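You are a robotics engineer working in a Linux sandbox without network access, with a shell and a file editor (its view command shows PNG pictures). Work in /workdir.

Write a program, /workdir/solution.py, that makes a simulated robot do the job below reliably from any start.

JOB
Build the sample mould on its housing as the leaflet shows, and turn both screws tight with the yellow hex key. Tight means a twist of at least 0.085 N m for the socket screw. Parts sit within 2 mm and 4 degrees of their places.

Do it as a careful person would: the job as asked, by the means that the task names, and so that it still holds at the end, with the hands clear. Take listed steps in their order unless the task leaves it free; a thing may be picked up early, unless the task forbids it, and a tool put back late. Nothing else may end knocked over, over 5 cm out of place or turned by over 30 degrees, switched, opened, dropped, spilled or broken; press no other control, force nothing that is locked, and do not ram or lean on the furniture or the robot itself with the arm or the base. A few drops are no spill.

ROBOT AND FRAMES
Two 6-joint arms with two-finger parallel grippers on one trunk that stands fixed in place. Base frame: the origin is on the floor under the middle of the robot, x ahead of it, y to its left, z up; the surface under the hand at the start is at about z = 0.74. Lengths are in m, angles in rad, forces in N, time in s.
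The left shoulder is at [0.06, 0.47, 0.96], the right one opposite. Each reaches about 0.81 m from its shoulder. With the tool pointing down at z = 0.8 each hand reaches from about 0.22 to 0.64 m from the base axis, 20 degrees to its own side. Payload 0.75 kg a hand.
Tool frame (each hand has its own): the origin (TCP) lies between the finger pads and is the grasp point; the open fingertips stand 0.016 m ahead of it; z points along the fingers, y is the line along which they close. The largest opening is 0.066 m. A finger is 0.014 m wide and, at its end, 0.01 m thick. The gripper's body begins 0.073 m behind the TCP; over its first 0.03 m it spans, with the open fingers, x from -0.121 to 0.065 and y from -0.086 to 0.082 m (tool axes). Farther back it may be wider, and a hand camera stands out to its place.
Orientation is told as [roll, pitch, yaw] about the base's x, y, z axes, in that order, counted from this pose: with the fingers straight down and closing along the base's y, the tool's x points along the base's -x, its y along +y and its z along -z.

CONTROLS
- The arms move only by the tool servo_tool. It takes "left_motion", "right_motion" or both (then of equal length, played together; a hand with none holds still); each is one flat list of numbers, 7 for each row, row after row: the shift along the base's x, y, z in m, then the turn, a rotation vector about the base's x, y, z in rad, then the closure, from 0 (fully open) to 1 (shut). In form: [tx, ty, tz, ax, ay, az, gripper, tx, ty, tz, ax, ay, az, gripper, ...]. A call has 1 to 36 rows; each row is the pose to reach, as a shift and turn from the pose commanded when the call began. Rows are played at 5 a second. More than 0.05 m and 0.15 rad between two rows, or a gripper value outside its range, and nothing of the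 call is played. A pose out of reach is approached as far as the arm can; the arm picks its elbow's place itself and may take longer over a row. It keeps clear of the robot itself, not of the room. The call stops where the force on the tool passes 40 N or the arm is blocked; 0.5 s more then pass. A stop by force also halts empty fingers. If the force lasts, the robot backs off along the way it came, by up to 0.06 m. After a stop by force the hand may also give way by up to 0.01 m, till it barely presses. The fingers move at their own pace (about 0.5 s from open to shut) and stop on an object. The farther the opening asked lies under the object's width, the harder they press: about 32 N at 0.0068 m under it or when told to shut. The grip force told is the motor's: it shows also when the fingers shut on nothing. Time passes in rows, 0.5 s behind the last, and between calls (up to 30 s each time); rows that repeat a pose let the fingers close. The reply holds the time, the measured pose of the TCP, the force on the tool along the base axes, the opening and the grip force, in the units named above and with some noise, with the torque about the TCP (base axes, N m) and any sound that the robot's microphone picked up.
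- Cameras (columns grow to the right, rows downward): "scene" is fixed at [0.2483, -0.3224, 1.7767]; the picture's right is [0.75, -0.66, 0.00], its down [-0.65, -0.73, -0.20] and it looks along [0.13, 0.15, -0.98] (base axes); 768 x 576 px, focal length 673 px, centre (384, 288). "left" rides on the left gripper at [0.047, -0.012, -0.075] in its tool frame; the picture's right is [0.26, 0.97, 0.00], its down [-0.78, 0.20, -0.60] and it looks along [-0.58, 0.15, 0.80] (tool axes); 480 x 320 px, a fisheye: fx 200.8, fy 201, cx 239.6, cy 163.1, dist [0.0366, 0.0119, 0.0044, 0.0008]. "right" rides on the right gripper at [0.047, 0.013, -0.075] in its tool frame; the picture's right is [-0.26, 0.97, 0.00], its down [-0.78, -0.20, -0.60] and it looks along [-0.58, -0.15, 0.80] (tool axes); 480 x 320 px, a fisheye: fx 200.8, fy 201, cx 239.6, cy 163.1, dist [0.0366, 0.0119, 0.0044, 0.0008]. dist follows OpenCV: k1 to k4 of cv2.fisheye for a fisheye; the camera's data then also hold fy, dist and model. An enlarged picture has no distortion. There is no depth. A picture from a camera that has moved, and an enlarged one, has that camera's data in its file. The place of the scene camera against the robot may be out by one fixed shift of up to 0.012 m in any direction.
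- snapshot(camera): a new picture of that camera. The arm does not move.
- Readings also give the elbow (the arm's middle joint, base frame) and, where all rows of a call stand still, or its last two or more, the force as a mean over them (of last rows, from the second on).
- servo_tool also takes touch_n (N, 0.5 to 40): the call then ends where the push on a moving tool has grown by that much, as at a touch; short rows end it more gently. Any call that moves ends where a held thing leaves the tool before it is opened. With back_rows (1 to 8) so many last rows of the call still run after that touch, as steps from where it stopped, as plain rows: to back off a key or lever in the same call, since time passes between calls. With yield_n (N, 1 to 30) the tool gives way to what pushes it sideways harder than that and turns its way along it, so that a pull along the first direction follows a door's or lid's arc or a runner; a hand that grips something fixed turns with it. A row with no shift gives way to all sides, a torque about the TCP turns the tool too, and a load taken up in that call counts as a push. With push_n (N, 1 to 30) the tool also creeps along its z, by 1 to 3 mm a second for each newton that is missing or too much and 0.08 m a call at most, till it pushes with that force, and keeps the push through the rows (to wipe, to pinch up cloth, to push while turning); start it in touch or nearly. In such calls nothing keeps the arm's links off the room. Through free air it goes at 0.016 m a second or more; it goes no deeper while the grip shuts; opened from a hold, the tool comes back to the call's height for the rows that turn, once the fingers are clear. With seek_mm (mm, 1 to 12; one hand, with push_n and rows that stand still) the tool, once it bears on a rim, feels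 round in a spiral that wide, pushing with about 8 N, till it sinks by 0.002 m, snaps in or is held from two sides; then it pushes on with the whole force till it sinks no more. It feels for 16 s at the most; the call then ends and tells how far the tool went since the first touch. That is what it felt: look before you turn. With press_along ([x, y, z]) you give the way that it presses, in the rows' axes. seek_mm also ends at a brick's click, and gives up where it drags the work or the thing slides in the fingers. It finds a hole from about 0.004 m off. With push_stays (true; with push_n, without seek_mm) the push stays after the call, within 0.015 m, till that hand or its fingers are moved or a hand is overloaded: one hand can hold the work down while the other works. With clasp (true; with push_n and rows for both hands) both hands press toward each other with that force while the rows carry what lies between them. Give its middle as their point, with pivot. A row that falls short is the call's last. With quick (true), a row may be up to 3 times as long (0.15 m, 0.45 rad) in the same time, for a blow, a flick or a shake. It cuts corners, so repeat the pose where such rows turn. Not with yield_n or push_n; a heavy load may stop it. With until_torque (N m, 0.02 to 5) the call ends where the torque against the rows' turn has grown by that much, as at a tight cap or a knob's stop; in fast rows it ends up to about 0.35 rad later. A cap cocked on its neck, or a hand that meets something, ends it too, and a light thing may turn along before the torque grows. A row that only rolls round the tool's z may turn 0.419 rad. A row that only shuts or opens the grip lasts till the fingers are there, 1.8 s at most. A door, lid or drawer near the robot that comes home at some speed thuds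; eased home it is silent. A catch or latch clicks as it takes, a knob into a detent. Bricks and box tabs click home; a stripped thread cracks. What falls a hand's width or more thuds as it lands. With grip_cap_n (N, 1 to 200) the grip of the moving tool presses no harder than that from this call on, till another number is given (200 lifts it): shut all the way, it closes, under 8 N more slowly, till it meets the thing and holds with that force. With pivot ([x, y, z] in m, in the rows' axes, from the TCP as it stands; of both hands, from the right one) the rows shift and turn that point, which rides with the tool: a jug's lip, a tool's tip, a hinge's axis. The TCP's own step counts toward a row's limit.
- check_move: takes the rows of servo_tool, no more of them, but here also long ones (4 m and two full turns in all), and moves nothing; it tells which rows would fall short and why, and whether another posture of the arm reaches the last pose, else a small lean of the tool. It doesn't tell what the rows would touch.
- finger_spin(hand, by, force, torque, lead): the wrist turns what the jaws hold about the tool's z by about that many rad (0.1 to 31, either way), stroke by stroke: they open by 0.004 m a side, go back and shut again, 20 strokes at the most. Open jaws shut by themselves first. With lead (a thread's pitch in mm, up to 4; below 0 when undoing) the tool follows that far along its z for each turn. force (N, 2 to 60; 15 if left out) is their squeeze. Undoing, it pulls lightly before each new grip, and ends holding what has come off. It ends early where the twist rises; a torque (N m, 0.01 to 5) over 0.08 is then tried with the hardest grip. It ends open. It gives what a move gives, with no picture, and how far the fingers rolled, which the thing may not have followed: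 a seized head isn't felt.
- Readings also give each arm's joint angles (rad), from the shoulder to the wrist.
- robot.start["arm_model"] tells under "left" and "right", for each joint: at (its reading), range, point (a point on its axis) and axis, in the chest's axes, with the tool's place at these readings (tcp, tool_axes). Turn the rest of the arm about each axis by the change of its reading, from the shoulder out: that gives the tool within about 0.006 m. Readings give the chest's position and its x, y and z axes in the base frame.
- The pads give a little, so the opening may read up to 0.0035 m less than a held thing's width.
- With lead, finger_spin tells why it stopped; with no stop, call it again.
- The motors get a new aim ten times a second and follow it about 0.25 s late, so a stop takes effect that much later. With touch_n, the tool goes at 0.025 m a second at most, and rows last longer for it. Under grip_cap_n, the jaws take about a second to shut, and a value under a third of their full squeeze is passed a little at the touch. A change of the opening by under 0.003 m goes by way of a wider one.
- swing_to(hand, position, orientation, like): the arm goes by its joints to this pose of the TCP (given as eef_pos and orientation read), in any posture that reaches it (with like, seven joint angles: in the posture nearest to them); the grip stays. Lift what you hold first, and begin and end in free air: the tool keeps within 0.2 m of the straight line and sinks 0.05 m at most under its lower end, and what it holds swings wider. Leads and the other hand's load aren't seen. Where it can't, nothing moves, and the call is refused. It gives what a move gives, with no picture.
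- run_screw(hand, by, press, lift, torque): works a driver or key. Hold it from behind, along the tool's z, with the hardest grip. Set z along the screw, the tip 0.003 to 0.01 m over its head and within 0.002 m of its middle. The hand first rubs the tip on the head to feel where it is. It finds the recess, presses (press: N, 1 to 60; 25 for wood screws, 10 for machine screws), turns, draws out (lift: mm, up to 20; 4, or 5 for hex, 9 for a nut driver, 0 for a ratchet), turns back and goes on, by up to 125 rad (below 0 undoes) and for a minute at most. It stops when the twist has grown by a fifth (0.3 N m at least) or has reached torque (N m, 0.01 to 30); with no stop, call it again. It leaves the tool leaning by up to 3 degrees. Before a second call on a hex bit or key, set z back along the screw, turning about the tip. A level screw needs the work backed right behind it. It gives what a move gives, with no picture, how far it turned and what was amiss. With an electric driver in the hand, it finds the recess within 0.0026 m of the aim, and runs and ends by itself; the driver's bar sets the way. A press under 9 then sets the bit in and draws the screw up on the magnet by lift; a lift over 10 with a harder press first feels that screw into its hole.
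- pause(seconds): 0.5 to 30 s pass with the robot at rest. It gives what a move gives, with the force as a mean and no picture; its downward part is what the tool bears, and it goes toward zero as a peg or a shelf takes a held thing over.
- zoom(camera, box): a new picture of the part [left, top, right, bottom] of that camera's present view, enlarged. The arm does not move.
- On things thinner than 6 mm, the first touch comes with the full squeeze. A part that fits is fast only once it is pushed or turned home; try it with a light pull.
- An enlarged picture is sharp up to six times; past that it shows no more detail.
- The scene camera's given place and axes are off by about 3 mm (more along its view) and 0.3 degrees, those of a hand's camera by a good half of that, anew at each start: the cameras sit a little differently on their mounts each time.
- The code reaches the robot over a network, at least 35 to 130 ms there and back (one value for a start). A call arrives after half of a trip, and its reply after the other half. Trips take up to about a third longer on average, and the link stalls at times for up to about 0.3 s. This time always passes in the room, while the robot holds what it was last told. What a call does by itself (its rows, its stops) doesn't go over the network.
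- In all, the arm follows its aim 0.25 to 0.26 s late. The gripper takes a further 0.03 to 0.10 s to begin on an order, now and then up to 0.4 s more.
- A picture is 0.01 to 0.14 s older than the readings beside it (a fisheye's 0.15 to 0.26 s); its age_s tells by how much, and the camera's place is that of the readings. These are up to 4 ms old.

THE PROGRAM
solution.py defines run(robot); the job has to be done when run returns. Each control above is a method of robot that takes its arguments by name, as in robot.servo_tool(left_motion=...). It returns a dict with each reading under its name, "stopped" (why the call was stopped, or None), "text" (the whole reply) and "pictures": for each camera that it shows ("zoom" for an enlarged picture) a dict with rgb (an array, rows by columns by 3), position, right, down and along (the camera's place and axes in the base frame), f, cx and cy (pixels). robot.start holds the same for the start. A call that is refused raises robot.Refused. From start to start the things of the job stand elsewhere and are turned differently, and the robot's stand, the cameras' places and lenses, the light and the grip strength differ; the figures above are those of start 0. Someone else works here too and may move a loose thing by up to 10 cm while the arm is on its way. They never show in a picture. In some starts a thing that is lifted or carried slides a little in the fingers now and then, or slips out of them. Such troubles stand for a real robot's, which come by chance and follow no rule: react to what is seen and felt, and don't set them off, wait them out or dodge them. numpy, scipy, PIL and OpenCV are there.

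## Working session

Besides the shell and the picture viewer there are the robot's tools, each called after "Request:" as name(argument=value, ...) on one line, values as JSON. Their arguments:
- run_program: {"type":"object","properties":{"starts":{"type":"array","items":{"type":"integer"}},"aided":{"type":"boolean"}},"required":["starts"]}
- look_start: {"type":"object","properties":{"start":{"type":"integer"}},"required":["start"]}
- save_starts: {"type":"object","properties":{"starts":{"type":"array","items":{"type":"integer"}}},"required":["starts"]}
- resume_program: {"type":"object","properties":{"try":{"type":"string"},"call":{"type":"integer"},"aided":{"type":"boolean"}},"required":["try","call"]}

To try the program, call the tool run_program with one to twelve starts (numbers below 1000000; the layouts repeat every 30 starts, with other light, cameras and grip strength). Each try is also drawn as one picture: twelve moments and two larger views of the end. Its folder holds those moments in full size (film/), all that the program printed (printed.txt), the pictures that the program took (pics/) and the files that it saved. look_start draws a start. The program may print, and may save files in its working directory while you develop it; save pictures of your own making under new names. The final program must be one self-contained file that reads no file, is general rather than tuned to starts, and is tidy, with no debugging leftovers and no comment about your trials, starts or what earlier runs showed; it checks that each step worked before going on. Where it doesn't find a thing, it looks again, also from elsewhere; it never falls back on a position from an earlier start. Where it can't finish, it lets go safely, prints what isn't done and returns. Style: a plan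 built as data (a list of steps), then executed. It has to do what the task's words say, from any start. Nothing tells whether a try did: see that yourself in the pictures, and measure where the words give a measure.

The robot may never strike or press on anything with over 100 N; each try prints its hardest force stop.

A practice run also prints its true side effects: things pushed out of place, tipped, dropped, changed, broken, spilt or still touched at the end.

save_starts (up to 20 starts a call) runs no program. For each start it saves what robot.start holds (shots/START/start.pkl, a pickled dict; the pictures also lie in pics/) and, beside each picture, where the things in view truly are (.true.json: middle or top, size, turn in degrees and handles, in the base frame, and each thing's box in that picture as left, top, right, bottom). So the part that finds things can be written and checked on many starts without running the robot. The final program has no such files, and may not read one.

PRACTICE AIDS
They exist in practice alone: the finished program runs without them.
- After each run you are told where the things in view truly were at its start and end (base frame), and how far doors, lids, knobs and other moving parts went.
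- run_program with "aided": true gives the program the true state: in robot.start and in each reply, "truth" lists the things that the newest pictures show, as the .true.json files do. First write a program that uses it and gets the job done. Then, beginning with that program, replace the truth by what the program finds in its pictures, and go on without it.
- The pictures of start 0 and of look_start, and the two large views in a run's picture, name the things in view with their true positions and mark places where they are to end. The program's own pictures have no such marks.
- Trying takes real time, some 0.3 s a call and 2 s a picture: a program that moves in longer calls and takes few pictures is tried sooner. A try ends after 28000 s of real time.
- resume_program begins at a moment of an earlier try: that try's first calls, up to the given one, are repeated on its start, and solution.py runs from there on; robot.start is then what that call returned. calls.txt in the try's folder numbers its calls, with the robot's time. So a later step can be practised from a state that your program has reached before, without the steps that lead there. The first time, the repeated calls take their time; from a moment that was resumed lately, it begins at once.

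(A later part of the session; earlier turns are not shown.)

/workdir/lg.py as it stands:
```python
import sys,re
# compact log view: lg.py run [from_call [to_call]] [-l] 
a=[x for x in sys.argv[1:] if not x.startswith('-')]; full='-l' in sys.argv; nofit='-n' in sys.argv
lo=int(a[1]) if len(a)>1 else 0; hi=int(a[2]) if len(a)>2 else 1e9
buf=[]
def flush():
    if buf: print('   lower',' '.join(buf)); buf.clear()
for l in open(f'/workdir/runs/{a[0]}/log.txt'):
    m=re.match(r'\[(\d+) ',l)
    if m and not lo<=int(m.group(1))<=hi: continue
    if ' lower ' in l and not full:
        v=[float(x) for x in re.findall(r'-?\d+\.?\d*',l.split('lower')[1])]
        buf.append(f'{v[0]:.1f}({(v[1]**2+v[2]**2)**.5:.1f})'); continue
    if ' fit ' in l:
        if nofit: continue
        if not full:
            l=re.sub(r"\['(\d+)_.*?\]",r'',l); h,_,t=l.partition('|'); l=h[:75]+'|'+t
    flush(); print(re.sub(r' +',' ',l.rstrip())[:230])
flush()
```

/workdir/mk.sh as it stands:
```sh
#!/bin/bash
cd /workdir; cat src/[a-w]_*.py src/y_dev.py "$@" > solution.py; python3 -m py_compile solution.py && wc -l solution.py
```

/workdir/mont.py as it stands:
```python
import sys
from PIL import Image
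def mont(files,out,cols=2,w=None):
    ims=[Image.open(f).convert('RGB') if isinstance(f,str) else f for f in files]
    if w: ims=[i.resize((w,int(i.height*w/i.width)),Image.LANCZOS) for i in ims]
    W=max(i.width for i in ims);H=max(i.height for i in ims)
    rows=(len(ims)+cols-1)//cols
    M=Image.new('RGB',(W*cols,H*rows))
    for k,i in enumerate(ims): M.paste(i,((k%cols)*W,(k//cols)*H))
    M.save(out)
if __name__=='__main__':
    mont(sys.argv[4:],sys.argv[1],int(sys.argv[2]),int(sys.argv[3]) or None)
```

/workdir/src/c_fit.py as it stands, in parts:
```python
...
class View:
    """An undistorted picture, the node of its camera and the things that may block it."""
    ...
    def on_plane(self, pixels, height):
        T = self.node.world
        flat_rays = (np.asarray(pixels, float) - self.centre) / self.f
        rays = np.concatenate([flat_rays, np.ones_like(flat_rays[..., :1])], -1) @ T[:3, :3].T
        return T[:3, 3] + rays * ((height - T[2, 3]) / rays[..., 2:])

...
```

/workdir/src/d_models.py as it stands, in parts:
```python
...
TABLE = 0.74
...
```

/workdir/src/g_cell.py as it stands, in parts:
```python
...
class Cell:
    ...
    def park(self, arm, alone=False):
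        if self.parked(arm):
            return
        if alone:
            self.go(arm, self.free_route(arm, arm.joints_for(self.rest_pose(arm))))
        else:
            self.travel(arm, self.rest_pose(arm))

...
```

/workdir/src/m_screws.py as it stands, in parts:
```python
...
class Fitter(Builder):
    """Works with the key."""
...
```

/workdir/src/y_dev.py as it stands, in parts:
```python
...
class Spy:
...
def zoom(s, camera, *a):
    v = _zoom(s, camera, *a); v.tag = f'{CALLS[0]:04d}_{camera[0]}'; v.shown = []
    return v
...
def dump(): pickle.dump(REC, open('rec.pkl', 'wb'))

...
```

View /workdir/runs/026_start14/film.png

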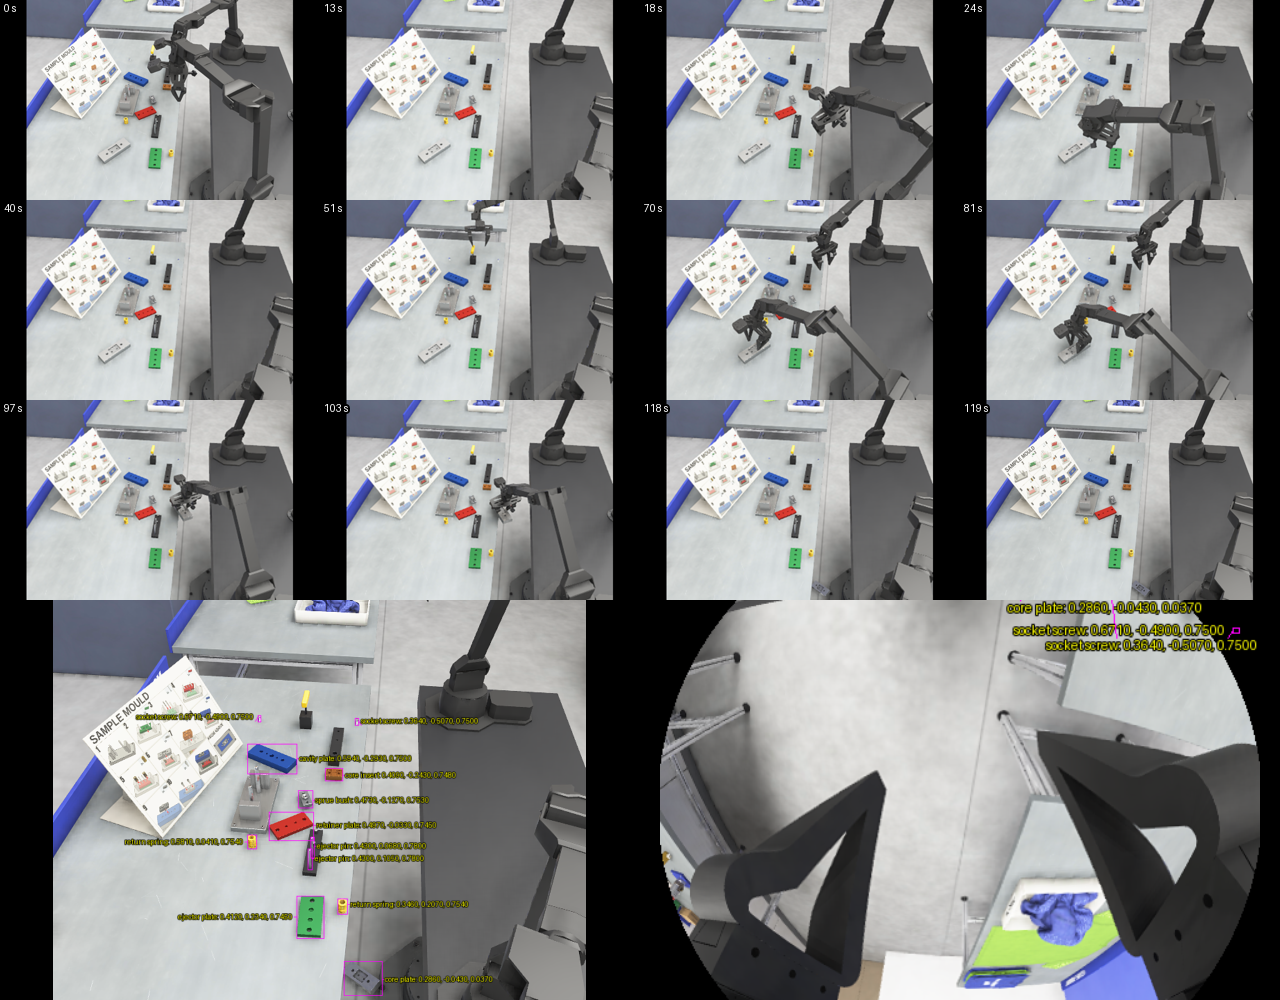

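```bash
cd /workdir; python3 lg.py 026_start2 135 | cut -c1-220 | tail -22; echo; python3 lg.py 026_start10 400 | cut -c1-200 | tail -18
```

```text
   lower 93.5(0.6) 93.5(0.3) 93.5(0.3) 88.9(0.5) 86.6(0.8) 86.7(1.0) 87.5(1.2) 87.0(0.7) 87.3(0.7) 87.1(0.6) 86.8(0.6) 86.8(0.7) 86.8(0.5) 86.8(0.6) 86.8(0.6) 86.7(0.4) 86.7(0.4) 86.7(0.4) 86.6(0.9) 86.6(1.0) 86.5(1.1) 8
[165 212s] STUCK 82.85664126216322
[171 214s] fit Q=0.67 cpu=1.4 housing:0.74/778 core pl:0.85/669 insert:0.4| insert[-0.6, -0.0, 1.0, -0.2, 1.9, -0.2] right[0.6, 0.0, 0.1, 0.1, 0.0, -0.1]
   lower 86.3(0.2) 88.0(1.0) 86.1(0.5) 84.9(0.3) 84.8(0.2) 83.5(0.6) 83.5(0.5) 83.5(1.0) 83.4(1.1) 83.6(1.1) 83.6(1.1) 83.2(1.7) 83.0(1.6) 83.2(1.8) 83.2(1.8) 83.2(1.9) 83.2(1.9) 83.2(2.0)
[188 231s] STUCK 83.24385378184178
[193 234s] fit Q=0.59 cpu=0.7 housing:0.69/383 core pl:0.75/522 insert:0.4| insert[-1.1, 0.1, 0.7, 0.0, 2.4, -0.1] right[0.2, -0.4, 0.6, -0.1, 0.2, 0.1]
[193 234s] TROUBLE the insert is not seen where it should be

[404 441s] fit Q=0.76 cpu=1.5 housing:0.73/139 core pl:0.76/151 cavity :0.| screw[-0.8, -0.5, 1.1, -0.3, -0.3, -0.0] right[0.5, 1.0, -0.6, 0.1, 0.0, -0.1] left[1.0, -0.8, -1.0, -0.1, -0.2, -0.1]
[410 446s] fit Q=0.74 cpu=1.4 housing:0.66/192 core pl:0.78/165 cavity :0.| left[0.2, 0.5, -0.4, 0.2, 0.0, -0.0]
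   lower 112.6(1.1) 113.3(0.1) 113.3(0.7) 110.5(0.1) 108.8(0.1) 108.3(0.3) 105.7(0.6) 105.7(0.7)
[419 456s] grip right 17.0 -> 17.4 [-0.23 -0.73 0.38 -0.17 -0.06 0.19]
[425 459s] fit Q=0.72 cpu=1.4 housing:0.64/226 core pl:0.77/164 cavity :0.| left[-0.5, -0.1, 0.1, 0.1, 0.1, -0.1]
[425 459s] CHECKPOINT 6 425
[429 467s] fit Q=0.84 cpu=0.1 key sta:0.83/78 key:0.82/121 | key[-1.1, -3.3, -0.1, -1.2, 1.2, 0.2] right[0.4, -1.3, -0.2, -0.2, -0.3, -0.0]
[439 474s] fit Q=0.72 cpu=0.2 screw r:0.43/18 key sta:0.71/66 key:0.73/123| key[-0.5, -1.0, -0.0, -0.7, 0.2, 0.1]
[445 480s] grip right 7.0 -> 15.4 [ 0.29 0.3 0.13 0.42 -0.24 0.28]
[451 484s] fit Q=0.72 cpu=0.2 screw r:0.64/51 key sta:0.81/61 key:0.65/138| key[-0.0, 0.4, 2.5, 0.2, 0.3, -0.1]
[456 496s] fit Q=0.70 cpu=1.3 housing:0.68/132 key:0.69/239 core pl:0.79/2| key[1.3, 0.1, -0.5, 0.2, -0.6, 0.3] right[1.5, 1.4, 0.1, 0.4, -0.2, 0.0] left[-1.4, 0.4, 0.2, -0.0, 0.0, 0.1]
[461 500s] fit Q=0.68 cpu=1.4 housing:0.67/128 key:0.66/278 core pl:0.78/2|
[467 517s] turned False tip [ 0.78 -2.74 -0.13] yaw -399.9 lean [-0.1 -0.1] lag [ 1.4 25.3 -1.5 6.6 1.8 -7.7] w [ 8.8 6. 5.9 -0.01 0.39 0.02] width 0.0149 left 1671
[474 530s] fit Q=0.65 cpu=0.7 housing:0.65/142 key:0.42/261 core pl:0.70/3| right[2.9, 0.9, 0.0, 0.4, -0.3, 0.3] left[-0.4, 0.6, -0.5, 0.1, 0.2, 0.1]
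[474 530s] TROUBLE the key is not seen where it should be
```

```bash
cd /workdir; ls runs/026_start10/ov | tail -6 | tr '\n' ' '; ls runs/026_start2/ov | tail -12 | tr '\n' ' '; grep -n "chain insert" runs/026_start2/log.txt | cut -c1-200; A=runs/026_start10/ov; B=runs/026_start2/ov; python3 mont.py v/a.png 3 440 $(ls $A/* | tail -6) $(ls $B/* | tail -3)
```

```text
0455_r.jpg 0456_l.jpg 0460_r.jpg 0461_l.jpg 0473_r.jpg 0474_l.jpg 0119_r.jpg 0125_r.jpg 0126_s.jpg 0127_l.jpg 0131_r.jpg 0132_s.jpg 0133_l.jpg 0169_r.jpg 0170_s.jpg 0171_l.jpg 0192_r.jpg 0193_l.jpg 52:[96 131s] chain insert cpu=0.3 right G[-7.0, -0.0, 27.0] [0.56, -0.24] dir[0.73, -0.22, -0.64] op46 -> [0.45, 0.1] dir[0.0, 0.77, -0.64] op39
```

View /workdir/v/a.png

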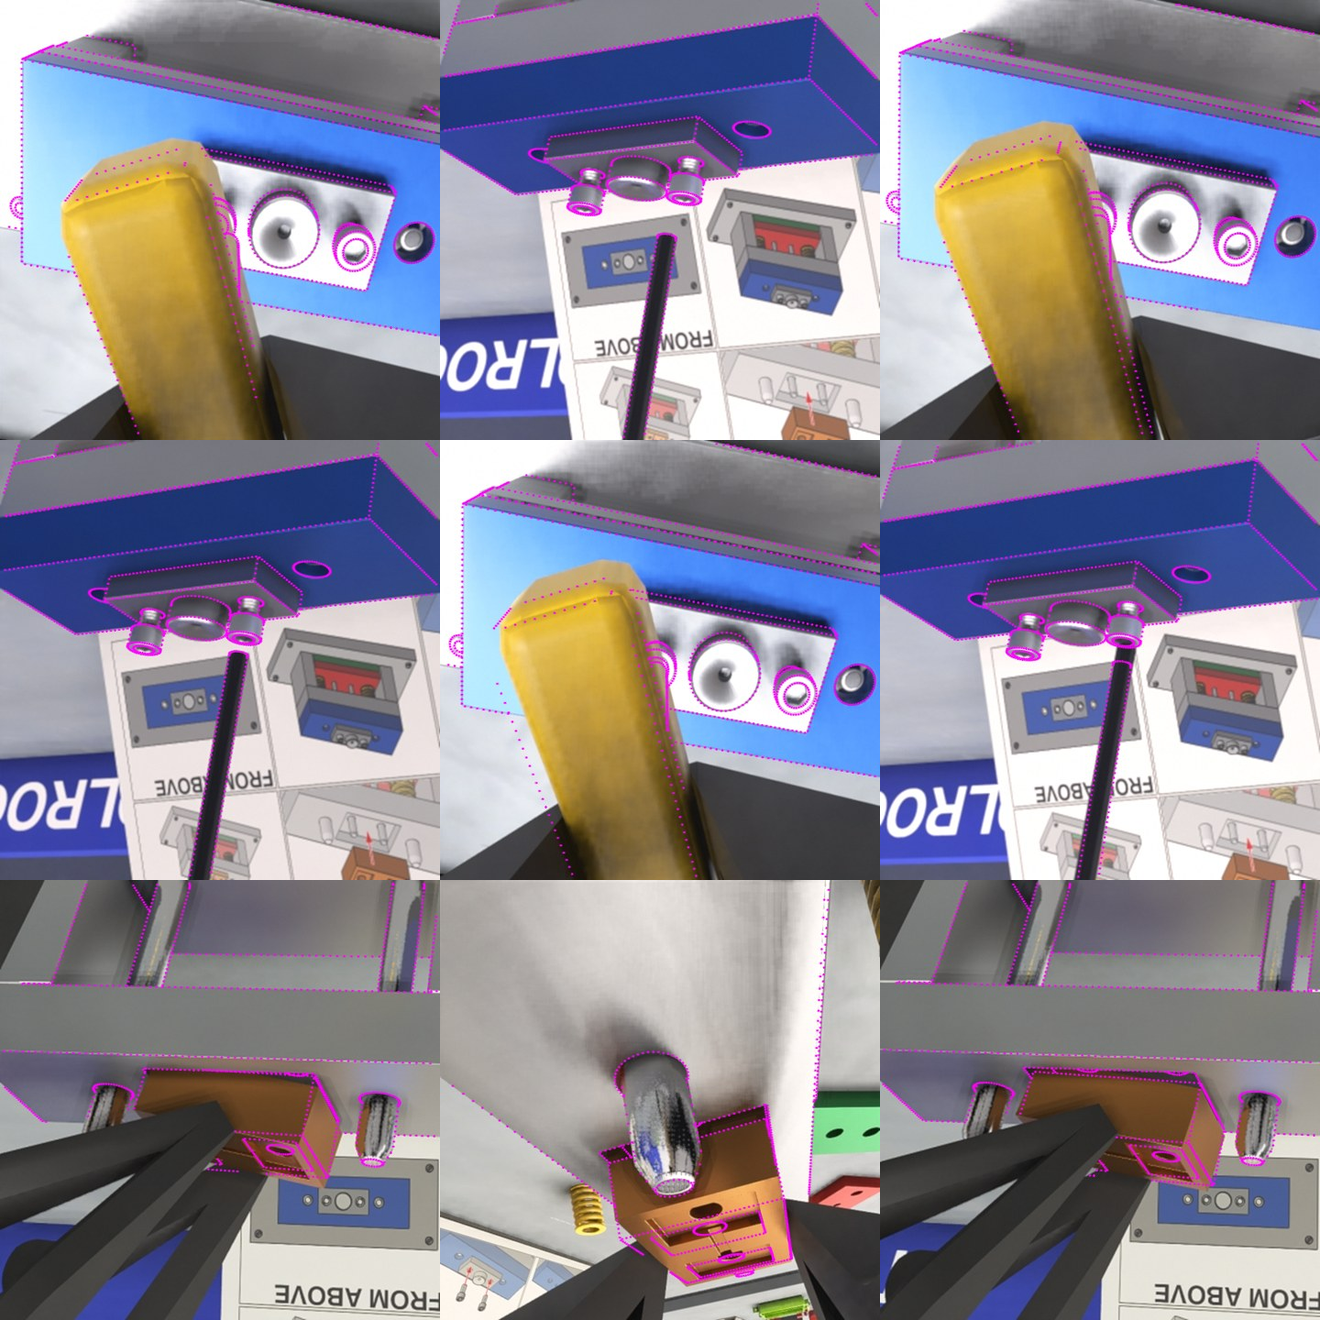

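```bash
cd /workdir; python3 lg.py 026_start2 96 133 | cut -c1-250; grep " lower" runs/026_start2/log.txt | awk -F'[][ ]+' '$2>=133 && $2<=165' | sed 's/  */ /g' | cut -c1-110 | awk 'NR%2==1'; python3 lg.py 026_start10 0 400 -n | grep -v "grip\|CHECK\|####" | cut -c1-260
```

```text
[96 131s] fit Q=0.83 cpu=0.3 housing:0.79/789 core pl:0.85/1051 | left[0.5, -0.3, 0.0, -0.0, -0.2, -0.1] cam[-0.6, -1.4, -0.1, -0.1, 0.0, 0.0]
[96 131s] CHECKPOINT 1 96
[96 131s] ##### insert
[96 131s] chain insert cpu=0.3 right G[-7.0, -0.0, 27.0] [0.56, -0.24] dir[0.73, -0.22, -0.64] op46 -> [0.45, 0.1] dir[0.0, 0.77, -0.64] op39
[100 139s] fit Q=0.77 cpu=0.3 insert:0.77/380 | insert[0.5, 0.1, 0.0, -0.0, -0.0, -0.4] right[0.4, -0.4, 1.2, 0.1, -0.2, -0.0]
[106 144s] fit Q=0.83 cpu=0.2 insert:0.83/440 |
[113 151s] grip right 23.0 -> 31.5 [-0.53 0. -0.58 0.24 0.08 -0.08]
[119 156s] fit Q=0.78 cpu=0.2 insert:0.78/433 |
[127 177s] fit Q=0.80 cpu=1.4 housing:0.75/745 core pl:0.84/1002 insert:0.| right[1.3, -1.0, 1.1, 0.2, 0.3, -0.0] cam[0.9, -1.4, -0.4, -0.1, -0.0, 0.0] left[1.4, 0.5, -0.5, -0.2, 0.0, 0.0]
[133 182s] fit Q=0.78 cpu=0.5 housing:0.75/735 core pl:0.82/866 insert:0.7|
   lower 92.1(1.6)
[133 182s] lower 92.1 [-0.73 1.37 -0. 0.29 0.07 0.22] [-9.3 -9.2 -3.2] 0
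[135 185s] lower 93.5 [-0.54 0.28 -0. 0.11 0.17 0.12] [-8.4 -7.5 1.1] 0
[137 187s] lower 93.5 [-0.22 -0.26 -0. -0. 0.16 0. ] [-8.9 -7.9 2. ] 2
[139 189s] lower 86.6 [ 0.71 -0.35 0. 0.16 -0.01 -0.21] [-11.7 -9.7 3. ] 0
[141 190s] lower 87.5 [-0.8 -0.83 -0. -0.14 -0.04 0.01] [2.7 2.8 0.1] 0
[143 192s] lower 87.3 [-0.29 -0.66 -0. -0.17 -0.19 -0.22] [2.6 2.9 0.2] 0
[145 194s] lower 86.8 [ 0.02 -0.55 0. -0.22 -0.23 -0.2 ] [0.2 0.1 1.9] 0
[147 196s] lower 86.8 [ 0.07 -0.49 0. -0.32 -0.28 -0.36] [2. 2.1 3.9] 0
[149 198s] lower 86.8 [ 0.1 -0.6 0. -0.32 -0.31 -0.4 ] [-11.2 -9.4 2.3] 0
[151 199s] lower 86.7 [-0. -0.42 0. -0.42 -0.29 -0.47] [2.6 2.4 3.2] 0
[153 201s] lower 86.6 [-0.19 -0.85 -0. -0.53 -0.26 -0.54] [-17.5 -16.8 4. ] 2
[155 203s] lower 86.5 [-0.08 -1.08 0. -0.59 -0.23 -0.67] [-11.4 -10.1 6.4] 4
[157 205s] lower 85.1 [-0.39 -1.73 -0. -0.74 -0.35 -0.8 ] [-15.9 -14.7 6.9] 0
[159 206s] lower 82.8 [-0.1 -0.33 -0. -0.55 -0.55 -0.78] [5. 4.3 5.8] 0
[161 208s] lower 82.8 [-0.28 -0.56 -0. -0.55 -0.74 -0.88] [-16.3 -17.1 6.1] 2
[163 210s] lower 82.8 [-0.3 -0.89 -0. -0.66 -0.68 -0.91] [-11.6 -11.9 6.7] 4
[165 212s] lower 82.9 [-0.32 -2.39 0. -0.83 -0.8 -0.93] [-17.4 -17.2 7.2] 6
[24 59s] chain core plate cpu=1.9 left SLIDE[-0.07 0.04] G[-30.0, 0.0, 28.0] [0.65, 0.12] dir[0.64, 0.07, -0.77] op64 -> [0.4, -0.0] dir[-0.32, -0.56, -0.77] op64 ; right G[-2.0, 0.0, 22.0] [0.4, -0.0] dir[0.17, 0.3, -0.94] op64 -
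[73 115s] chain core plate cpu=0.0 right G[-2.0, -0.0, 22.0] [0.4, 0.0] dir[0.17, 0.29, -0.94] op64 -> [0.45, -0.2] dir[0.0, 0.34, -0.94] op57
   lower 107.0(0.8) 107.1(1.2) 105.6(1.2) 104.6(1.3) 104.5(1.2) 104.5(1.2) 104.3(1.0) 103.2(0.6) 101.9(0.6) 94.8(0.4) 93.4(0.3) 92.6(0.3) 91.8(0.5) 89.6(0.1) 87.0(0.4) 77.8(0.9) 69.8(0.5) 69.0(0.8) 68.9(1.0) 66.5(0.3) 66.3(0.5) 66.3(0.8) 66.3(0.8) 66.0(0.9) 66
[150 192s] chain insert cpu=0.5 right G[-2.0, -0.0, 28.0] [0.48, -0.44] dir[-0.08, -0.33, -0.94] op46 -> [0.45, -0.2] dir[0.0, 0.34, -0.94] op39
   lower 95.1(0.8) 94.9(1.1) 93.6(0.8) 93.3(0.6) 90.5(0.2) 87.2(1.1) 86.1(0.4) 83.2(0.4) 78.7(0.3) 78.4(0.7) 78.1(0.6) 78.0(0.7) 77.3(0.6)
[204 248s] chain cavity plate cpu=0.1 right G[0.0, -0.0, 27.0] [0.35, -0.45] dir[-0.07, 0.16, -0.98] op64 -> [0.45, -0.2] dir[0.0, 0.17, -0.98] op57
   lower 107.3(0.9) 107.6(0.4) 106.2(0.2) 105.6(0.5) 104.3(0.5) 103.3(0.9) 99.6(0.2) 96.6(0.6) 93.9(0.8) 93.7(0.7) 89.4(0.7) 86.4(0.6) 85.9(0.6) 85.9(0.5) 85.9(0.7) 85.9(0.7) 85.4(0.6)
[263 301s] chain bush cpu=0.8 right G[-2.0, 0.0, 31.0] [0.3, -0.22] dir[-0.34, 0.03, -0.94] op40 -> [0.45, -0.2] dir[0.0, 0.34, -0.94] op33
   lower 110.8(0.9) 110.9(0.7) 110.6(1.1) 109.2(0.3) 107.3(0.4) 105.1(0.8) 103.2(0.5) 98.3(0.3) 97.9(0.3) 97.5(0.2) 96.9(0.4) 95.4(0.2) 94.9(0.7) 94.5(0.8) 94.5(0.9) 94.5(0.9) 94.5(0.9) 94.5(1.0)
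[322 356s] chain screw cpu=0.5 right G[1.0, -0.0, 31.0] [0.55, -0.48] dir[0.07, 0.34, -0.94] op24 -> [0.45, -0.18] dir[0.0, 0.34, -0.94] op17
[322 356s] chain screw cpu=1.1 right G[1.0, 0.0, 31.0] [0.47, -0.34] dir[-0.22, 0.27, -0.94] op24 -> [0.45, -0.18] dir[0.0, 0.34, -0.94] op17
   lower 117.0(0.7) 117.2(0.5) 117.4(1.4) 114.6(0.6) 113.1(0.6) 112.0(1.1) 109.0(0.4) 106.6(0.4) 105.2(0.4)
[371 402s] chain screw cpu=0.8 right G[1.0, 0.0, 31.0] [0.47, -0.34] dir[-0.22, 0.27, -0.94] op24 -> [0.45, -0.22] dir[0.0, -0.34, -0.94] op17
```

```bash
cd /workdir; cat > e18.py <<'EOF'
def run(robot):
    cell=Fitter(Spy(robot)); L,R=cell.arms
    cell.park(R); cell.park(L)
    r=cell.robot.snapshot(camera='scene'); whole=View(r['pictures']['scene'],cell.scene)
    out=dict(whole=r['pictures']['scene'],truth=r['truth'],tiles=[],q=[L.q,R.q],start={k:v for k,v in robot.start.items()})
    for u in range(0,768,192):
        for v in range(0,576,144):
            P=whole.on_plane([(u+a,v+b) for a in range(0,193,24) for b in range(0,145,24)],TABLE)
            if ((P[:,0]>.18)&(P[:,0]<.85)&(P[:,1]>-.75)&(P[:,1]<.55)).any():
                out['tiles'].append(((u,v),cell.robot.zoom(camera='scene',box=[u,v,u+192,v+144])['pictures']['zoom']))
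    pickle.dump(out,open('scan.pkl','wb'))
EOF
./mk.sh e18.py; python3 -c "
import cv2,glob
for f in sorted(glob.glob('/workdir/runs/026_start2/ov/*'))[-5:]: print(cv2.imread(f).shape)"
```

```text
2047 solution.py
(480, 480, 3)
(576, 768, 3)
(480, 480, 3)
(480, 480, 3)
(480, 480, 3)
```

Request:
run_program(starts=[34,67,98,132,163,195,226,258,30,92,134], aided=true)

```text
start 34: the program ran to its end; ended at 14 s after 17 calls; force stops 0; side effects: none; picture: runs/027_start34/film.png
truly, at the start (base frame, m): ejector plate middle [0.367, 0.298, 0.745], turned -120.0 degrees; retainer plate middle [0.52, 0.287, 0.745], turned 33.0 degrees; core plate middle [0.434, 0.153, 0.75], turned 171.0 degrees; core insert middle [0.399, -0.049, 0.748], turned 119.0 degrees; cavity plate middle [0.508, -0.303, 0.75], turned -64.0 degrees; sprue bush middle [0.326, -0.212, 0.752], turned -168.0 degrees; ejector pin middle [0.33, 0.155, 0.78], turned -90.0 degrees; return spring middle [0.271, -0.143, 0.754], turned 76.0 degrees; ejector pin middle [0.33, 0.118, 0.78], turned -90.0 degrees; return spring middle [0.346, -0.133, 0.754], turned -167.0 degrees; socket screw middle [0.412, -0.321, 0.75], turned 95.0 degrees; socket screw middle [0.366, -0.177, 0.75], turned -109.0 degrees; t-handle hex key middle [0.42, -0.43, 0.796], turned -90.0 degrees
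truly, at the end (base frame, m): ejector plate middle [0.367, 0.298, 0.745], turned -120.0 degrees; retainer plate middle [0.52, 0.287, 0.745], turned 33.0 degrees; core plate middle [0.434, 0.153, 0.75], turned 171.0 degrees; core insert middle [0.399, -0.049, 0.748], turned 119.0 degrees; cavity plate middle [0.508, -0.303, 0.75], turned -64.0 degrees; sprue bush middle [0.326, -0.212, 0.752], turned -168.0 degrees; ejector pin middle [0.33, 0.155, 0.78], turned -90.0 degrees; return spring middle [0.271, -0.143, 0.754], turned 76.0 degrees; ejector pin middle [0.33, 0.118, 0.78], turned -90.0 degrees; return spring middle [0.346, -0.133, 0.754], turned -167.0 degrees; socket screw middle [0.412, -0.321, 0.75], turned 95.0 degrees; socket screw middle [0.366, -0.177, 0.75], turned -109.0 degrees

start 67: the program ran to its end; ended at 14 s after 16 calls; force stops 0; side effects: none; picture: runs/027_start67/film.png
truly, at the start (base frame, m): ejector plate middle [0.381, 0.148, 0.745], turned 171.0 degrees; retainer plate middle [0.538, 0.056, 0.745], turned 8.0 degrees; core plate middle [0.459, -0.06, 0.75], turned 175.0 degrees; core insert middle [0.526, -0.421, 0.748], turned -114.0 degrees; cavity plate middle [0.519, -0.548, 0.75], turned 149.0 degrees; sprue bush middle [0.272, -0.633, 0.753], turned -67.0 degrees; ejector pin middle [0.33, -0.045, 0.78], turned -90.0 degrees; return spring middle [0.435, -0.402, 0.754], turned 164.0 degrees; ejector pin middle [0.33, -0.082, 0.78], turned -90.0 degrees; return spring middle [0.289, -0.194, 0.754], turned 110.0 degrees; socket screw middle [0.379, -0.431, 0.75], turned 111.0 degrees; socket screw middle [0.513, -0.651, 0.75], turned -168.0 degrees; t-handle hex key middle [0.42, -0.63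, 0.796], turned -90.0 degrees; leaflet middle [0.765, -0.19, 0.873], turned -85.0 degrees
truly, at the end (base frame, m): ejector plate middle [0.381, 0.148, 0.745], turned 171.0 degrees; retainer plate middle [0.538, 0.056, 0.745], turned 8.0 degrees; core plate middle [0.459, -0.06, 0.75], turned 175.0 degrees; core insert middle [0.526, -0.421, 0.748], turned -114.0 degrees; cavity plate middle [0.519, -0.548, 0.75], turned 149.0 degrees; sprue bush middle [0.272, -0.633, 0.753], turned -67.0 degrees; ejector pin middle [0.33, -0.045, 0.78], turned -90.0 degrees; return spring middle [0.435, -0.402, 0.754], turned 164.0 degrees; ejector pin middle [0.33, -0.082, 0.78], turned -90.0 degrees; return spring middle [0.289, -0.194, 0.754], turned 110.0 degrees; socket screw middle [0.379, -0.431, 0.75], turned 111.0 degrees; socket screw middle [0.513, -0.651, 0.75], turned -168.0 degrees; t-handle hex key middle [0.42, -0.63, 0.796], turned -90.0 degrees

start 98: the program ran to its end; ended at 14 s after 15 calls; force stops 0; side effects: none; picture: runs/027_start98/film.png
truly, at the start (base frame, m): ejector plate middle [0.438, -0.043, 0.745], turned -29.0 degrees; retainer plate middle [0.366, 0.097, 0.745], turned 63.0 degrees; core plate middle [0.542, 0.052, 0.75], turned 89.0 degrees; core insert middle [0.558, -0.238, 0.748], turned -118.0 degrees; cavity plate middle [0.295, -0.311, 0.75], turned -3.0 degrees; sprue bush middle [0.392, -0.407, 0.753], turned 10.0 degrees; ejector pin middle [0.28, 0.005, 0.78], turned -90.0 degrees; return spring middle [0.406, 0.231, 0.754], turned 150.0 degrees; ejector pin middle [0.28, -0.032, 0.78], turned -90.0 degrees; return spring middle [0.367, -0.042, 0.75], turned 102.0 degrees; socket screw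 middle [0.528, -0.535, 0.75], turned -107.0 degrees; socket screw middle [0.561, -0.503, 0.75], turned -175.0 degrees; t-handle hex key middle [0.37, -0.58, 0.796], turned -90.0 degrees
truly, at the end (base frame, m): ejector plate middle [0.438, -0.043, 0.745], turned -29.0 degrees; retainer plate middle [0.366, 0.097, 0.745], turned 63.0 degrees; core plate middle [0.542, 0.052, 0.75], turned 89.0 degrees; cavity plate middle [0.295, -0.311, 0.75], turned -3.0 degrees; sprue bush middle [0.392, -0.407, 0.753], turned 10.0 degrees; ejector pin middle [0.28, 0.005, 0.78], turned -90.0 degrees; return spring middle [0.406, 0.231, 0.754], turned 150.0 degrees; ejector pin middle [0.28, -0.032, 0.78], turned -90.0 degrees; return spring middle [0.367, -0.042, 0.75], turned 102.0 degrees; socket screw middle [0.528, -0.535, 0.75], turned -107.0 degrees; socket screw middle [0.561, -0.503, 0.75], turned -175.0 degrees; t-handle hex key middle [0.37, -0.58, 0.796], turned -90.0 degrees

start 132: the program ran to its end; ended at 13 s after 17 calls; force stops 0; side effects: none; picture: runs/027_start132/film.png
truly, at the start (base frame, m): ejector plate middle [0.32, -0.055, 0.745], turned -91.0 degrees; retainer plate middle [0.463, 0.381, 0.745], turned -167.0 degrees; core plate middle [0.55, 0.138, 0.75], turned 135.0 degrees; core insert middle [0.59, -0.162, 0.748], turned -8.0 degrees; cavity plate middle [0.47, -0.294, 0.75], turned -123.0 degrees; sprue bush middle [0.378, -0.177, 0.753], turned -163.0 degrees; ejector pin middle [0.33, 0.155, 0.78], turned -90.0 degrees; return spring middle [0.312, -0.134, 0.75], turned -6.0 degrees; ejector pin middle [0.33, 0.118, 0.78], turned -90.0 degrees; return spring middle [0.444, 0.172, 0.754], turned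 5.0 degrees; socket screw middle [0.292, -0.388, 0.75], turned 16.0 degrees; socket screw middle [0.242, -0.212, 0.75], turned -154.0 degrees; t-handle hex key middle [0.42, -0.43, 0.796], turned -90.0 degrees
truly, at the end (base frame, m): ejector plate middle [0.32, -0.055, 0.745], turned -91.0 degrees; retainer plate middle [0.463, 0.381, 0.745], turned -167.0 degrees; core plate middle [0.55, 0.138, 0.75], turned 135.0 degrees; core insert middle [0.59, -0.162, 0.748], turned -8.0 degrees; cavity plate middle [0.47, -0.294, 0.75], turned -123.0 degrees; sprue bush middle [0.378, -0.177, 0.753], turned -163.0 degrees; ejector pin middle [0.33, 0.155, 0.78], turned -90.0 degrees; return spring middle [0.312, -0.134, 0.75], turned -6.0 degrees; ejector pin middle [0.33, 0.118, 0.78], turned -90.0 degrees; return spring middle [0.444, 0.172, 0.754], turned 5.0 degrees; socket screw middle [0.292, -0.388, 0.75], turned 16.0 degrees; socket screw middle [0.242, -0.212, 0.75], turned -154.0 degrees

start 163: the program ran to its end; ended at 13 s after 14 calls; force stops 0; side effects: none; picture: runs/027_start163/film.png
truly, at the start (base frame, m): ejector plate middle [0.336, 0.226, 0.745], turned -95.0 degrees; retainer plate middle [0.468, 0.239, 0.745], turned 65.0 degrees; core plate middle [0.568, 0.067, 0.75], turned 43.0 degrees; core insert middle [0.266, -0.136, 0.748], turned 144.0 degrees; cavity plate middle [0.361, -0.202, 0.75], turned -68.0 degrees; sprue bush middle [0.618, -0.237, 0.753], turned -64.0 degrees; ejector pin middle [0.33, 0.055, 0.78], turned -90.0 degrees; return spring middle [0.334, 0.217, 0.764], turned -135.0 degrees; ejector pin middle [0.33, 0.018, 0.78], turned -90.0 degrees; return spring middle [0.599,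 -0.159, 0.754], turned -139.0 degrees; socket screw middle [0.271, -0.446, 0.75], turned -26.0 degrees; socket screw middle [0.38, -0.301, 0.75], turned 152.0 degrees; t-handle hex key middle [0.42, -0.53, 0.796], turned -90.0 degrees; leaflet middle [0.809, -0.147, 0.873], turned -92.0 degrees
truly, at the end (base frame, m): ejector plate middle [0.336, 0.226, 0.745], turned -95.0 degrees; retainer plate middle [0.468, 0.239, 0.745], turned 65.0 degrees; core plate middle [0.568, 0.067, 0.75], turned 43.0 degrees; core insert middle [0.266, -0.136, 0.748], turned 144.0 degrees; cavity plate middle [0.361, -0.202, 0.75], turned -68.0 degrees; sprue bush middle [0.618, -0.237, 0.753], turned -64.0 degrees; ejector pin middle [0.33, 0.055, 0.78], turned -90.0 degrees; return spring middle [0.334, 0.217, 0.764], turned -135.0 degrees; ejector pin middle [0.33, 0.018, 0.78], turned -90.0 degrees; return spring middle [0.599, -0.159, 0.754], turned -139.0 degrees; socket screw middle [0.271, -0.446, 0.75], turned -26.0 degrees; socket screw middle [0.38, -0.301, 0.75], turned 152.0 degrees; t-handle hex key middle [0.42, -0.53, 0.796], turned -90.0 degrees

start 195: the program ran to its end; ended at 15 s after 17 calls; force stops 0; side effects: none; picture: runs/027_start195/film.png
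truly, at the start (base frame, m): ejector plate middle [0.331, 0.138, 0.745], turned -138.0 degrees; retainer plate middle [0.32, 0.306, 0.745], turned 39.0 degrees; core plate middle [0.477, 0.119, 0.75], turned -177.0 degrees; core insert middle [0.602, -0.268, 0.748], turned 30.0 degrees; cavity plate middle [0.555, -0.421, 0.75], turned -38.0 degrees; sprue bush middle [0.443, -0.129, 0.754], turned -50.0 degrees; ejector pin middle [0.33, 0.055, 0.78], turned -90.0 degrees; return spring middle [0.588, 0.104, 0.754], turned 179.0 degrees; ejector pin middle [0.33, 0.018, 0.78], turned -90.0 degrees; return spring middle [0.32, 0.274, 0.764], turned -69.0 degrees; socket screw middle [0.509, -0.296, 0.75], turned -136.0 degrees; socket screw middle [0.442, -0.274, 0.75], turned -106.0 degrees
truly, at the end (base frame, m): ejector plate middle [0.331, 0.138, 0.745], turned -138.0 degrees; retainer plate middle [0.32, 0.306, 0.745], turned 39.0 degrees; core plate middle [0.477, 0.119, 0.75], turned -177.0 degrees; core insert middle [0.602, -0.268, 0.748], turned 30.0 degrees; cavity plate middle [0.555, -0.421, 0.75], turned -38.0 degrees; sprue bush middle [0.443, -0.129, 0.754], turned -50.0 degrees; ejector pin middle [0.33, 0.055, 0.78], turned -90.0 degrees; return spring middle [0.588, 0.104, 0.754], turned 179.0 degrees; ejector pin middle [0.33, 0.018, 0.78], turned -90.0 degrees; return spring middle [0.32, 0.274, 0.764], turned -69.0 degrees; socket screw middle [0.509, -0.296, 0.75], turned -136.0 degrees; socket screw middle [0.442, -0.274, 0.75], turned -106.0 degrees; t-handle hex key middle [0.42, -0.53, 0.796], turned -90.0 degrees

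start 226: the program ran to its end; ended at 14 s after 17 calls; force stops 0; side effects: none; picture: runs/027_start226/film.png
truly, at the start (base frame, m): ejector plate middle [0.273, -0.018, 0.745], turned -103.0 degrees; retainer plate middle [0.421, -0.04, 0.745], turned -163.0 degrees; core plate middle [0.535, 0.067, 0.75], turned -25.0 degrees; core insert middle [0.387, -0.16, 0.748], turned 105.0 degrees; cavity plate middle [0.61, -0.461, 0.75], turned 178.0 degrees; sprue bush middle [0.302, -0.333, 0.753], turned 120.0 degrees; ejector pin middle [0.33, 0.005, 0.78], turned -90.0 degrees; return spring middle [0.401, -0.389, 0.754], turned 8.0 degrees; ejector pin middle [0.33, -0.032, 0.78], turned -90.0 degrees; return spring middle [0.397, -0.097, 0.75], turned -161.0 degrees; socket screw middle [0.519, -0.318, 0.75], turned -108.0 degrees; socket screw middle [0.356, -0.32, 0.75], turned 6.0 degrees; t-handle hex key middle [0.42, -0.58, 0.796], turned -90.0 degrees
truly, at the end (base frame, m): ejector plate middle [0.273, -0.018, 0.745], turned -103.0 degrees; retainer plate middle [0.421, -0.04, 0.745], turned -163.0 degrees; core plate middle [0.535, 0.067, 0.75], turned -25.0 degrees; core insert middle [0.387, -0.16, 0.748], turned 105.0 degrees; cavity plate middle [0.61, -0.461, 0.75], turned 178.0 degrees; sprue bush middle [0.302, -0.333, 0.753], turned 120.0 degrees; ejector pin middle [0.33, 0.005, 0.78], turned -90.0 degrees; return spring middle [0.401, -0.389, 0.754], turned 8.0 degrees; ejector pin middle [0.33, -0.032, 0.78], turned -90.0 degrees; return spring middle [0.397, -0.097, 0.75], turned -161.0 degrees; socket screw middle [0.519, -0.318, 0.75], turned -108.0 degrees; socket screw middle [0.356, -0.32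, 0.75], turned 6.0 degrees; t-handle hex key middle [0.42, -0.58, 0.796], turned -90.0 degrees

start 258: the program ran to its end; ended at 14 s after 14 calls; force stops 0; side effects: none; picture: runs/027_start258/film.png
truly, at the start (base frame, m): ejector plate middle [0.381, 0.258, 0.745], turned 128.0 degrees; retainer plate middle [0.462, 0.106, 0.745], turned 68.0 degrees; core plate middle [0.594, 0.224, 0.75], turned 29.0 degrees; core insert middle [0.497, 0.002, 0.748], turned -14.0 degrees; cavity plate middle [0.53, -0.363, 0.75], turned 96.0 degrees; sprue bush middle [0.352, -0.527, 0.754], turned -64.0 degrees; ejector pin middle [0.33, 0.055, 0.78], turned -90.0 degrees; return spring middle [0.346, 0.145, 0.754], turned 113.0 degrees; ejector pin middle [0.33, 0.018, 0.78], turned -90.0 degrees; return spring middle [0.24, -0.335, 0.754], turned -42.0 degrees; socket screw middle [0.597, -0.486, 0.75], turned 76.0 degrees; socket screw middle [0.238, -0.193, 0.75], turned 98.0 degrees
truly, at the end (base frame, m): ejector plate middle [0.381, 0.258, 0.745], turned 128.0 degrees; retainer plate middle [0.462, 0.106, 0.745], turned 68.0 degrees; core plate middle [0.594, 0.224, 0.75], turned 29.0 degrees; core insert middle [0.497, 0.002, 0.748], turned -14.0 degrees; cavity plate middle [0.53, -0.363, 0.75], turned 96.0 degrees; sprue bush middle [0.352, -0.527, 0.754], turned -64.0 degrees; ejector pin middle [0.33, 0.055, 0.78], turned -90.0 degrees; return spring middle [0.346, 0.145, 0.754], turned 113.0 degrees; ejector pin middle [0.33, 0.018, 0.78], turned -90.0 degrees; return spring middle [0.24, -0.335, 0.754], turned -42.0 degrees; socket screw middle [0.597, -0.486, 0.75], turned 76.0 degrees; socket screw middle [0.238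, -0.193, 0.75], turned 98.0 degrees; t-handle hex key middle [0.42, -0.53, 0.796], turned -90.0 degrees

start 30: the program ran to its end; ended at 13 s after 17 calls; force stops 0; side effects: none; picture: runs/027_start30/film.png
truly, at the start (base frame, m): ejector plate middle [0.416, -0.101, 0.745], turned -173.0 degrees; retainer plate middle [0.592, 0.051, 0.745], turned -87.0 degrees; core plate middle [0.462, 0.029, 0.75], turned -102.0 degrees; core insert middle [0.384, -0.186, 0.748], turned -89.0 degrees; cavity plate middle [0.55, -0.375, 0.75], turned -91.0 degrees; sprue bush middle [0.357, -0.547, 0.753], turned -26.0 degrees; ejector pin middle [0.38, 0.055, 0.78], turned -90.0 degrees; return spring middle [0.657, -0.167, 0.754], turned 146.0 degrees; ejector pin middle [0.38, 0.018, 0.78], turned -90.0 degrees; return spring middle [0.405, -0.381, 0.754], turned 110.0 degrees; socket screw middle [0.295, -0.217, 0.75], turned -8.0 degrees; socket screw middle [0.315, -0.311, 0.75], turned 170.0 degrees; t-handle hex key middle [0.47, -0.53, 0.796], turned -90.0 degrees
truly, at the end (base frame, m): ejector plate middle [0.416, -0.101, 0.745], turned -173.0 degrees; retainer plate middle [0.592, 0.051, 0.745], turned -87.0 degrees; core plate middle [0.462, 0.029, 0.75], turned -102.0 degrees; core insert middle [0.384, -0.186, 0.748], turned -89.0 degrees; cavity plate middle [0.55, -0.375, 0.75], turned -91.0 degrees; sprue bush middle [0.357, -0.547, 0.753], turned -26.0 degrees; ejector pin middle [0.38, 0.055, 0.78], turned -90.0 degrees; return spring middle [0.657, -0.167, 0.754], turned 146.0 degrees; ejector pin middle [0.38, 0.018, 0.78], turned -90.0 degrees; return spring middle [0.405, -0.381, 0.754], turned 110.0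 degrees; socket screw middle [0.295, -0.217, 0.75], turned -8.0 degrees; socket screw middle [0.315, -0.311, 0.75], turned 170.0 degrees

start 92: the program ran to its end; ended at 14 s after 15 calls; force stops 0; side effects: none; picture: runs/027_start92/film.png
truly, at the start (base frame, m): ejector plate middle [0.38, 0.257, 0.745], turned -25.0 degrees; retainer plate middle [0.386, 0.402, 0.745], turned -129.0 degrees; core plate middle [0.559, 0.147, 0.75], turned 75.0 degrees; core insert middle [0.563, -0.239, 0.748], turned 163.0 degrees; cavity plate middle [0.463, -0.124, 0.75], turned 103.0 degrees; sprue bush middle [0.259, 0.015, 0.753], turned -158.0 degrees; ejector pin middle [0.28, 0.305, 0.78], turned -90.0 degrees; return spring middle [0.384, 0.115, 0.754], turned 9.0 degrees; ejector pin middle [0.28, 0.268, 0.78], turned -90.0 degrees; return spring middle [0.558, 0.257, 0.754], turned -166.0 degrees; socket screw middle [0.21, 0.112, 0.75], turned 47.0 degrees; socket screw middle [0.399, -0.223, 0.75], turned 110.0 degrees; t-handle hex key middle [0.37, -0.28, 0.796], turned -90.0 degrees
truly, at the end (base frame, m): ejector plate middle [0.38, 0.257, 0.745], turned -25.0 degrees; retainer plate middle [0.386, 0.402, 0.745], turned -129.0 degrees; core plate middle [0.559, 0.147, 0.75], turned 75.0 degrees; core insert middle [0.563, -0.239, 0.748], turned 163.0 degrees; cavity plate middle [0.463, -0.124, 0.75], turned 103.0 degrees; sprue bush middle [0.259, 0.015, 0.753], turned -158.0 degrees; ejector pin middle [0.28, 0.305, 0.78], turned -90.0 degrees; return spring middle [0.384, 0.115, 0.754], turned 9.0 degrees; ejector pin middle [0.28, 0.268, 0.78], turned -90.0 degrees; return spring middle [0.558, 0.257, 0.754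], turned -166.0 degrees; socket screw middle [0.21, 0.112, 0.75], turned 47.0 degrees; socket screw middle [0.399, -0.223, 0.75], turned 110.0 degrees

start 134: the program ran to its end; ended at 14 s after 19 calls; force stops 0; side effects: none; picture: runs/027_start134/film.png
truly, at the start (base frame, m): ejector plate middle [0.412, 0.234, 0.745], turned -87.0 degrees; retainer plate middle [0.497, -0.033, 0.745], turned 37.0 degrees; core plate middle [0.595, 0.219, 0.75], turned 49.0 degrees; core insert middle [0.409, -0.243, 0.748], turned 1.0 degrees; cavity plate middle [0.594, -0.293, 0.75], turned 154.0 degrees; sprue bush middle [0.473, -0.127, 0.753], turned -66.0 degrees; ejector pin middle [0.43, 0.105, 0.78], turned -90.0 degrees; return spring middle [0.581, 0.041, 0.754], turned 13.0 degrees; ejector pin middle [0.43, 0.068, 0.78], turned -90.0 degrees; return spring middle [0.346, 0.207, 0.754], turned 100.0 degrees; socket screw middle [0.671, -0.49, 0.75], turned 74.0 degrees; socket screw middle [0.364, -0.507, 0.75], turned 144.0 degrees; t-handle hex key middle [0.52, -0.48, 0.796], turned -90.0 degrees
truly, at the end (base frame, m): ejector plate middle [0.412, 0.234, 0.745], turned -87.0 degrees; retainer plate middle [0.497, -0.033, 0.745], turned 37.0 degrees; core plate middle [0.595, 0.219, 0.75], turned 49.0 degrees; core insert middle [0.409, -0.243, 0.748], turned 1.0 degrees; cavity plate middle [0.594, -0.293, 0.75], turned 154.0 degrees; sprue bush middle [0.473, -0.127, 0.753], turned -66.0 degrees; ejector pin middle [0.43, 0.105, 0.78], turned -90.0 degrees; return spring middle [0.581, 0.041, 0.754], turned 13.0 degrees; ejector pin middle [0.43, 0.068, 0.78], turned -90.0 degrees; return spring middle [0.346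, 0.207, 0.754], turned 100.0 degrees; socket screw middle [0.671, -0.49, 0.75], turned 74.0 degrees; socket screw middle [0.364, -0.507, 0.75], turned 144.0 degrees
```

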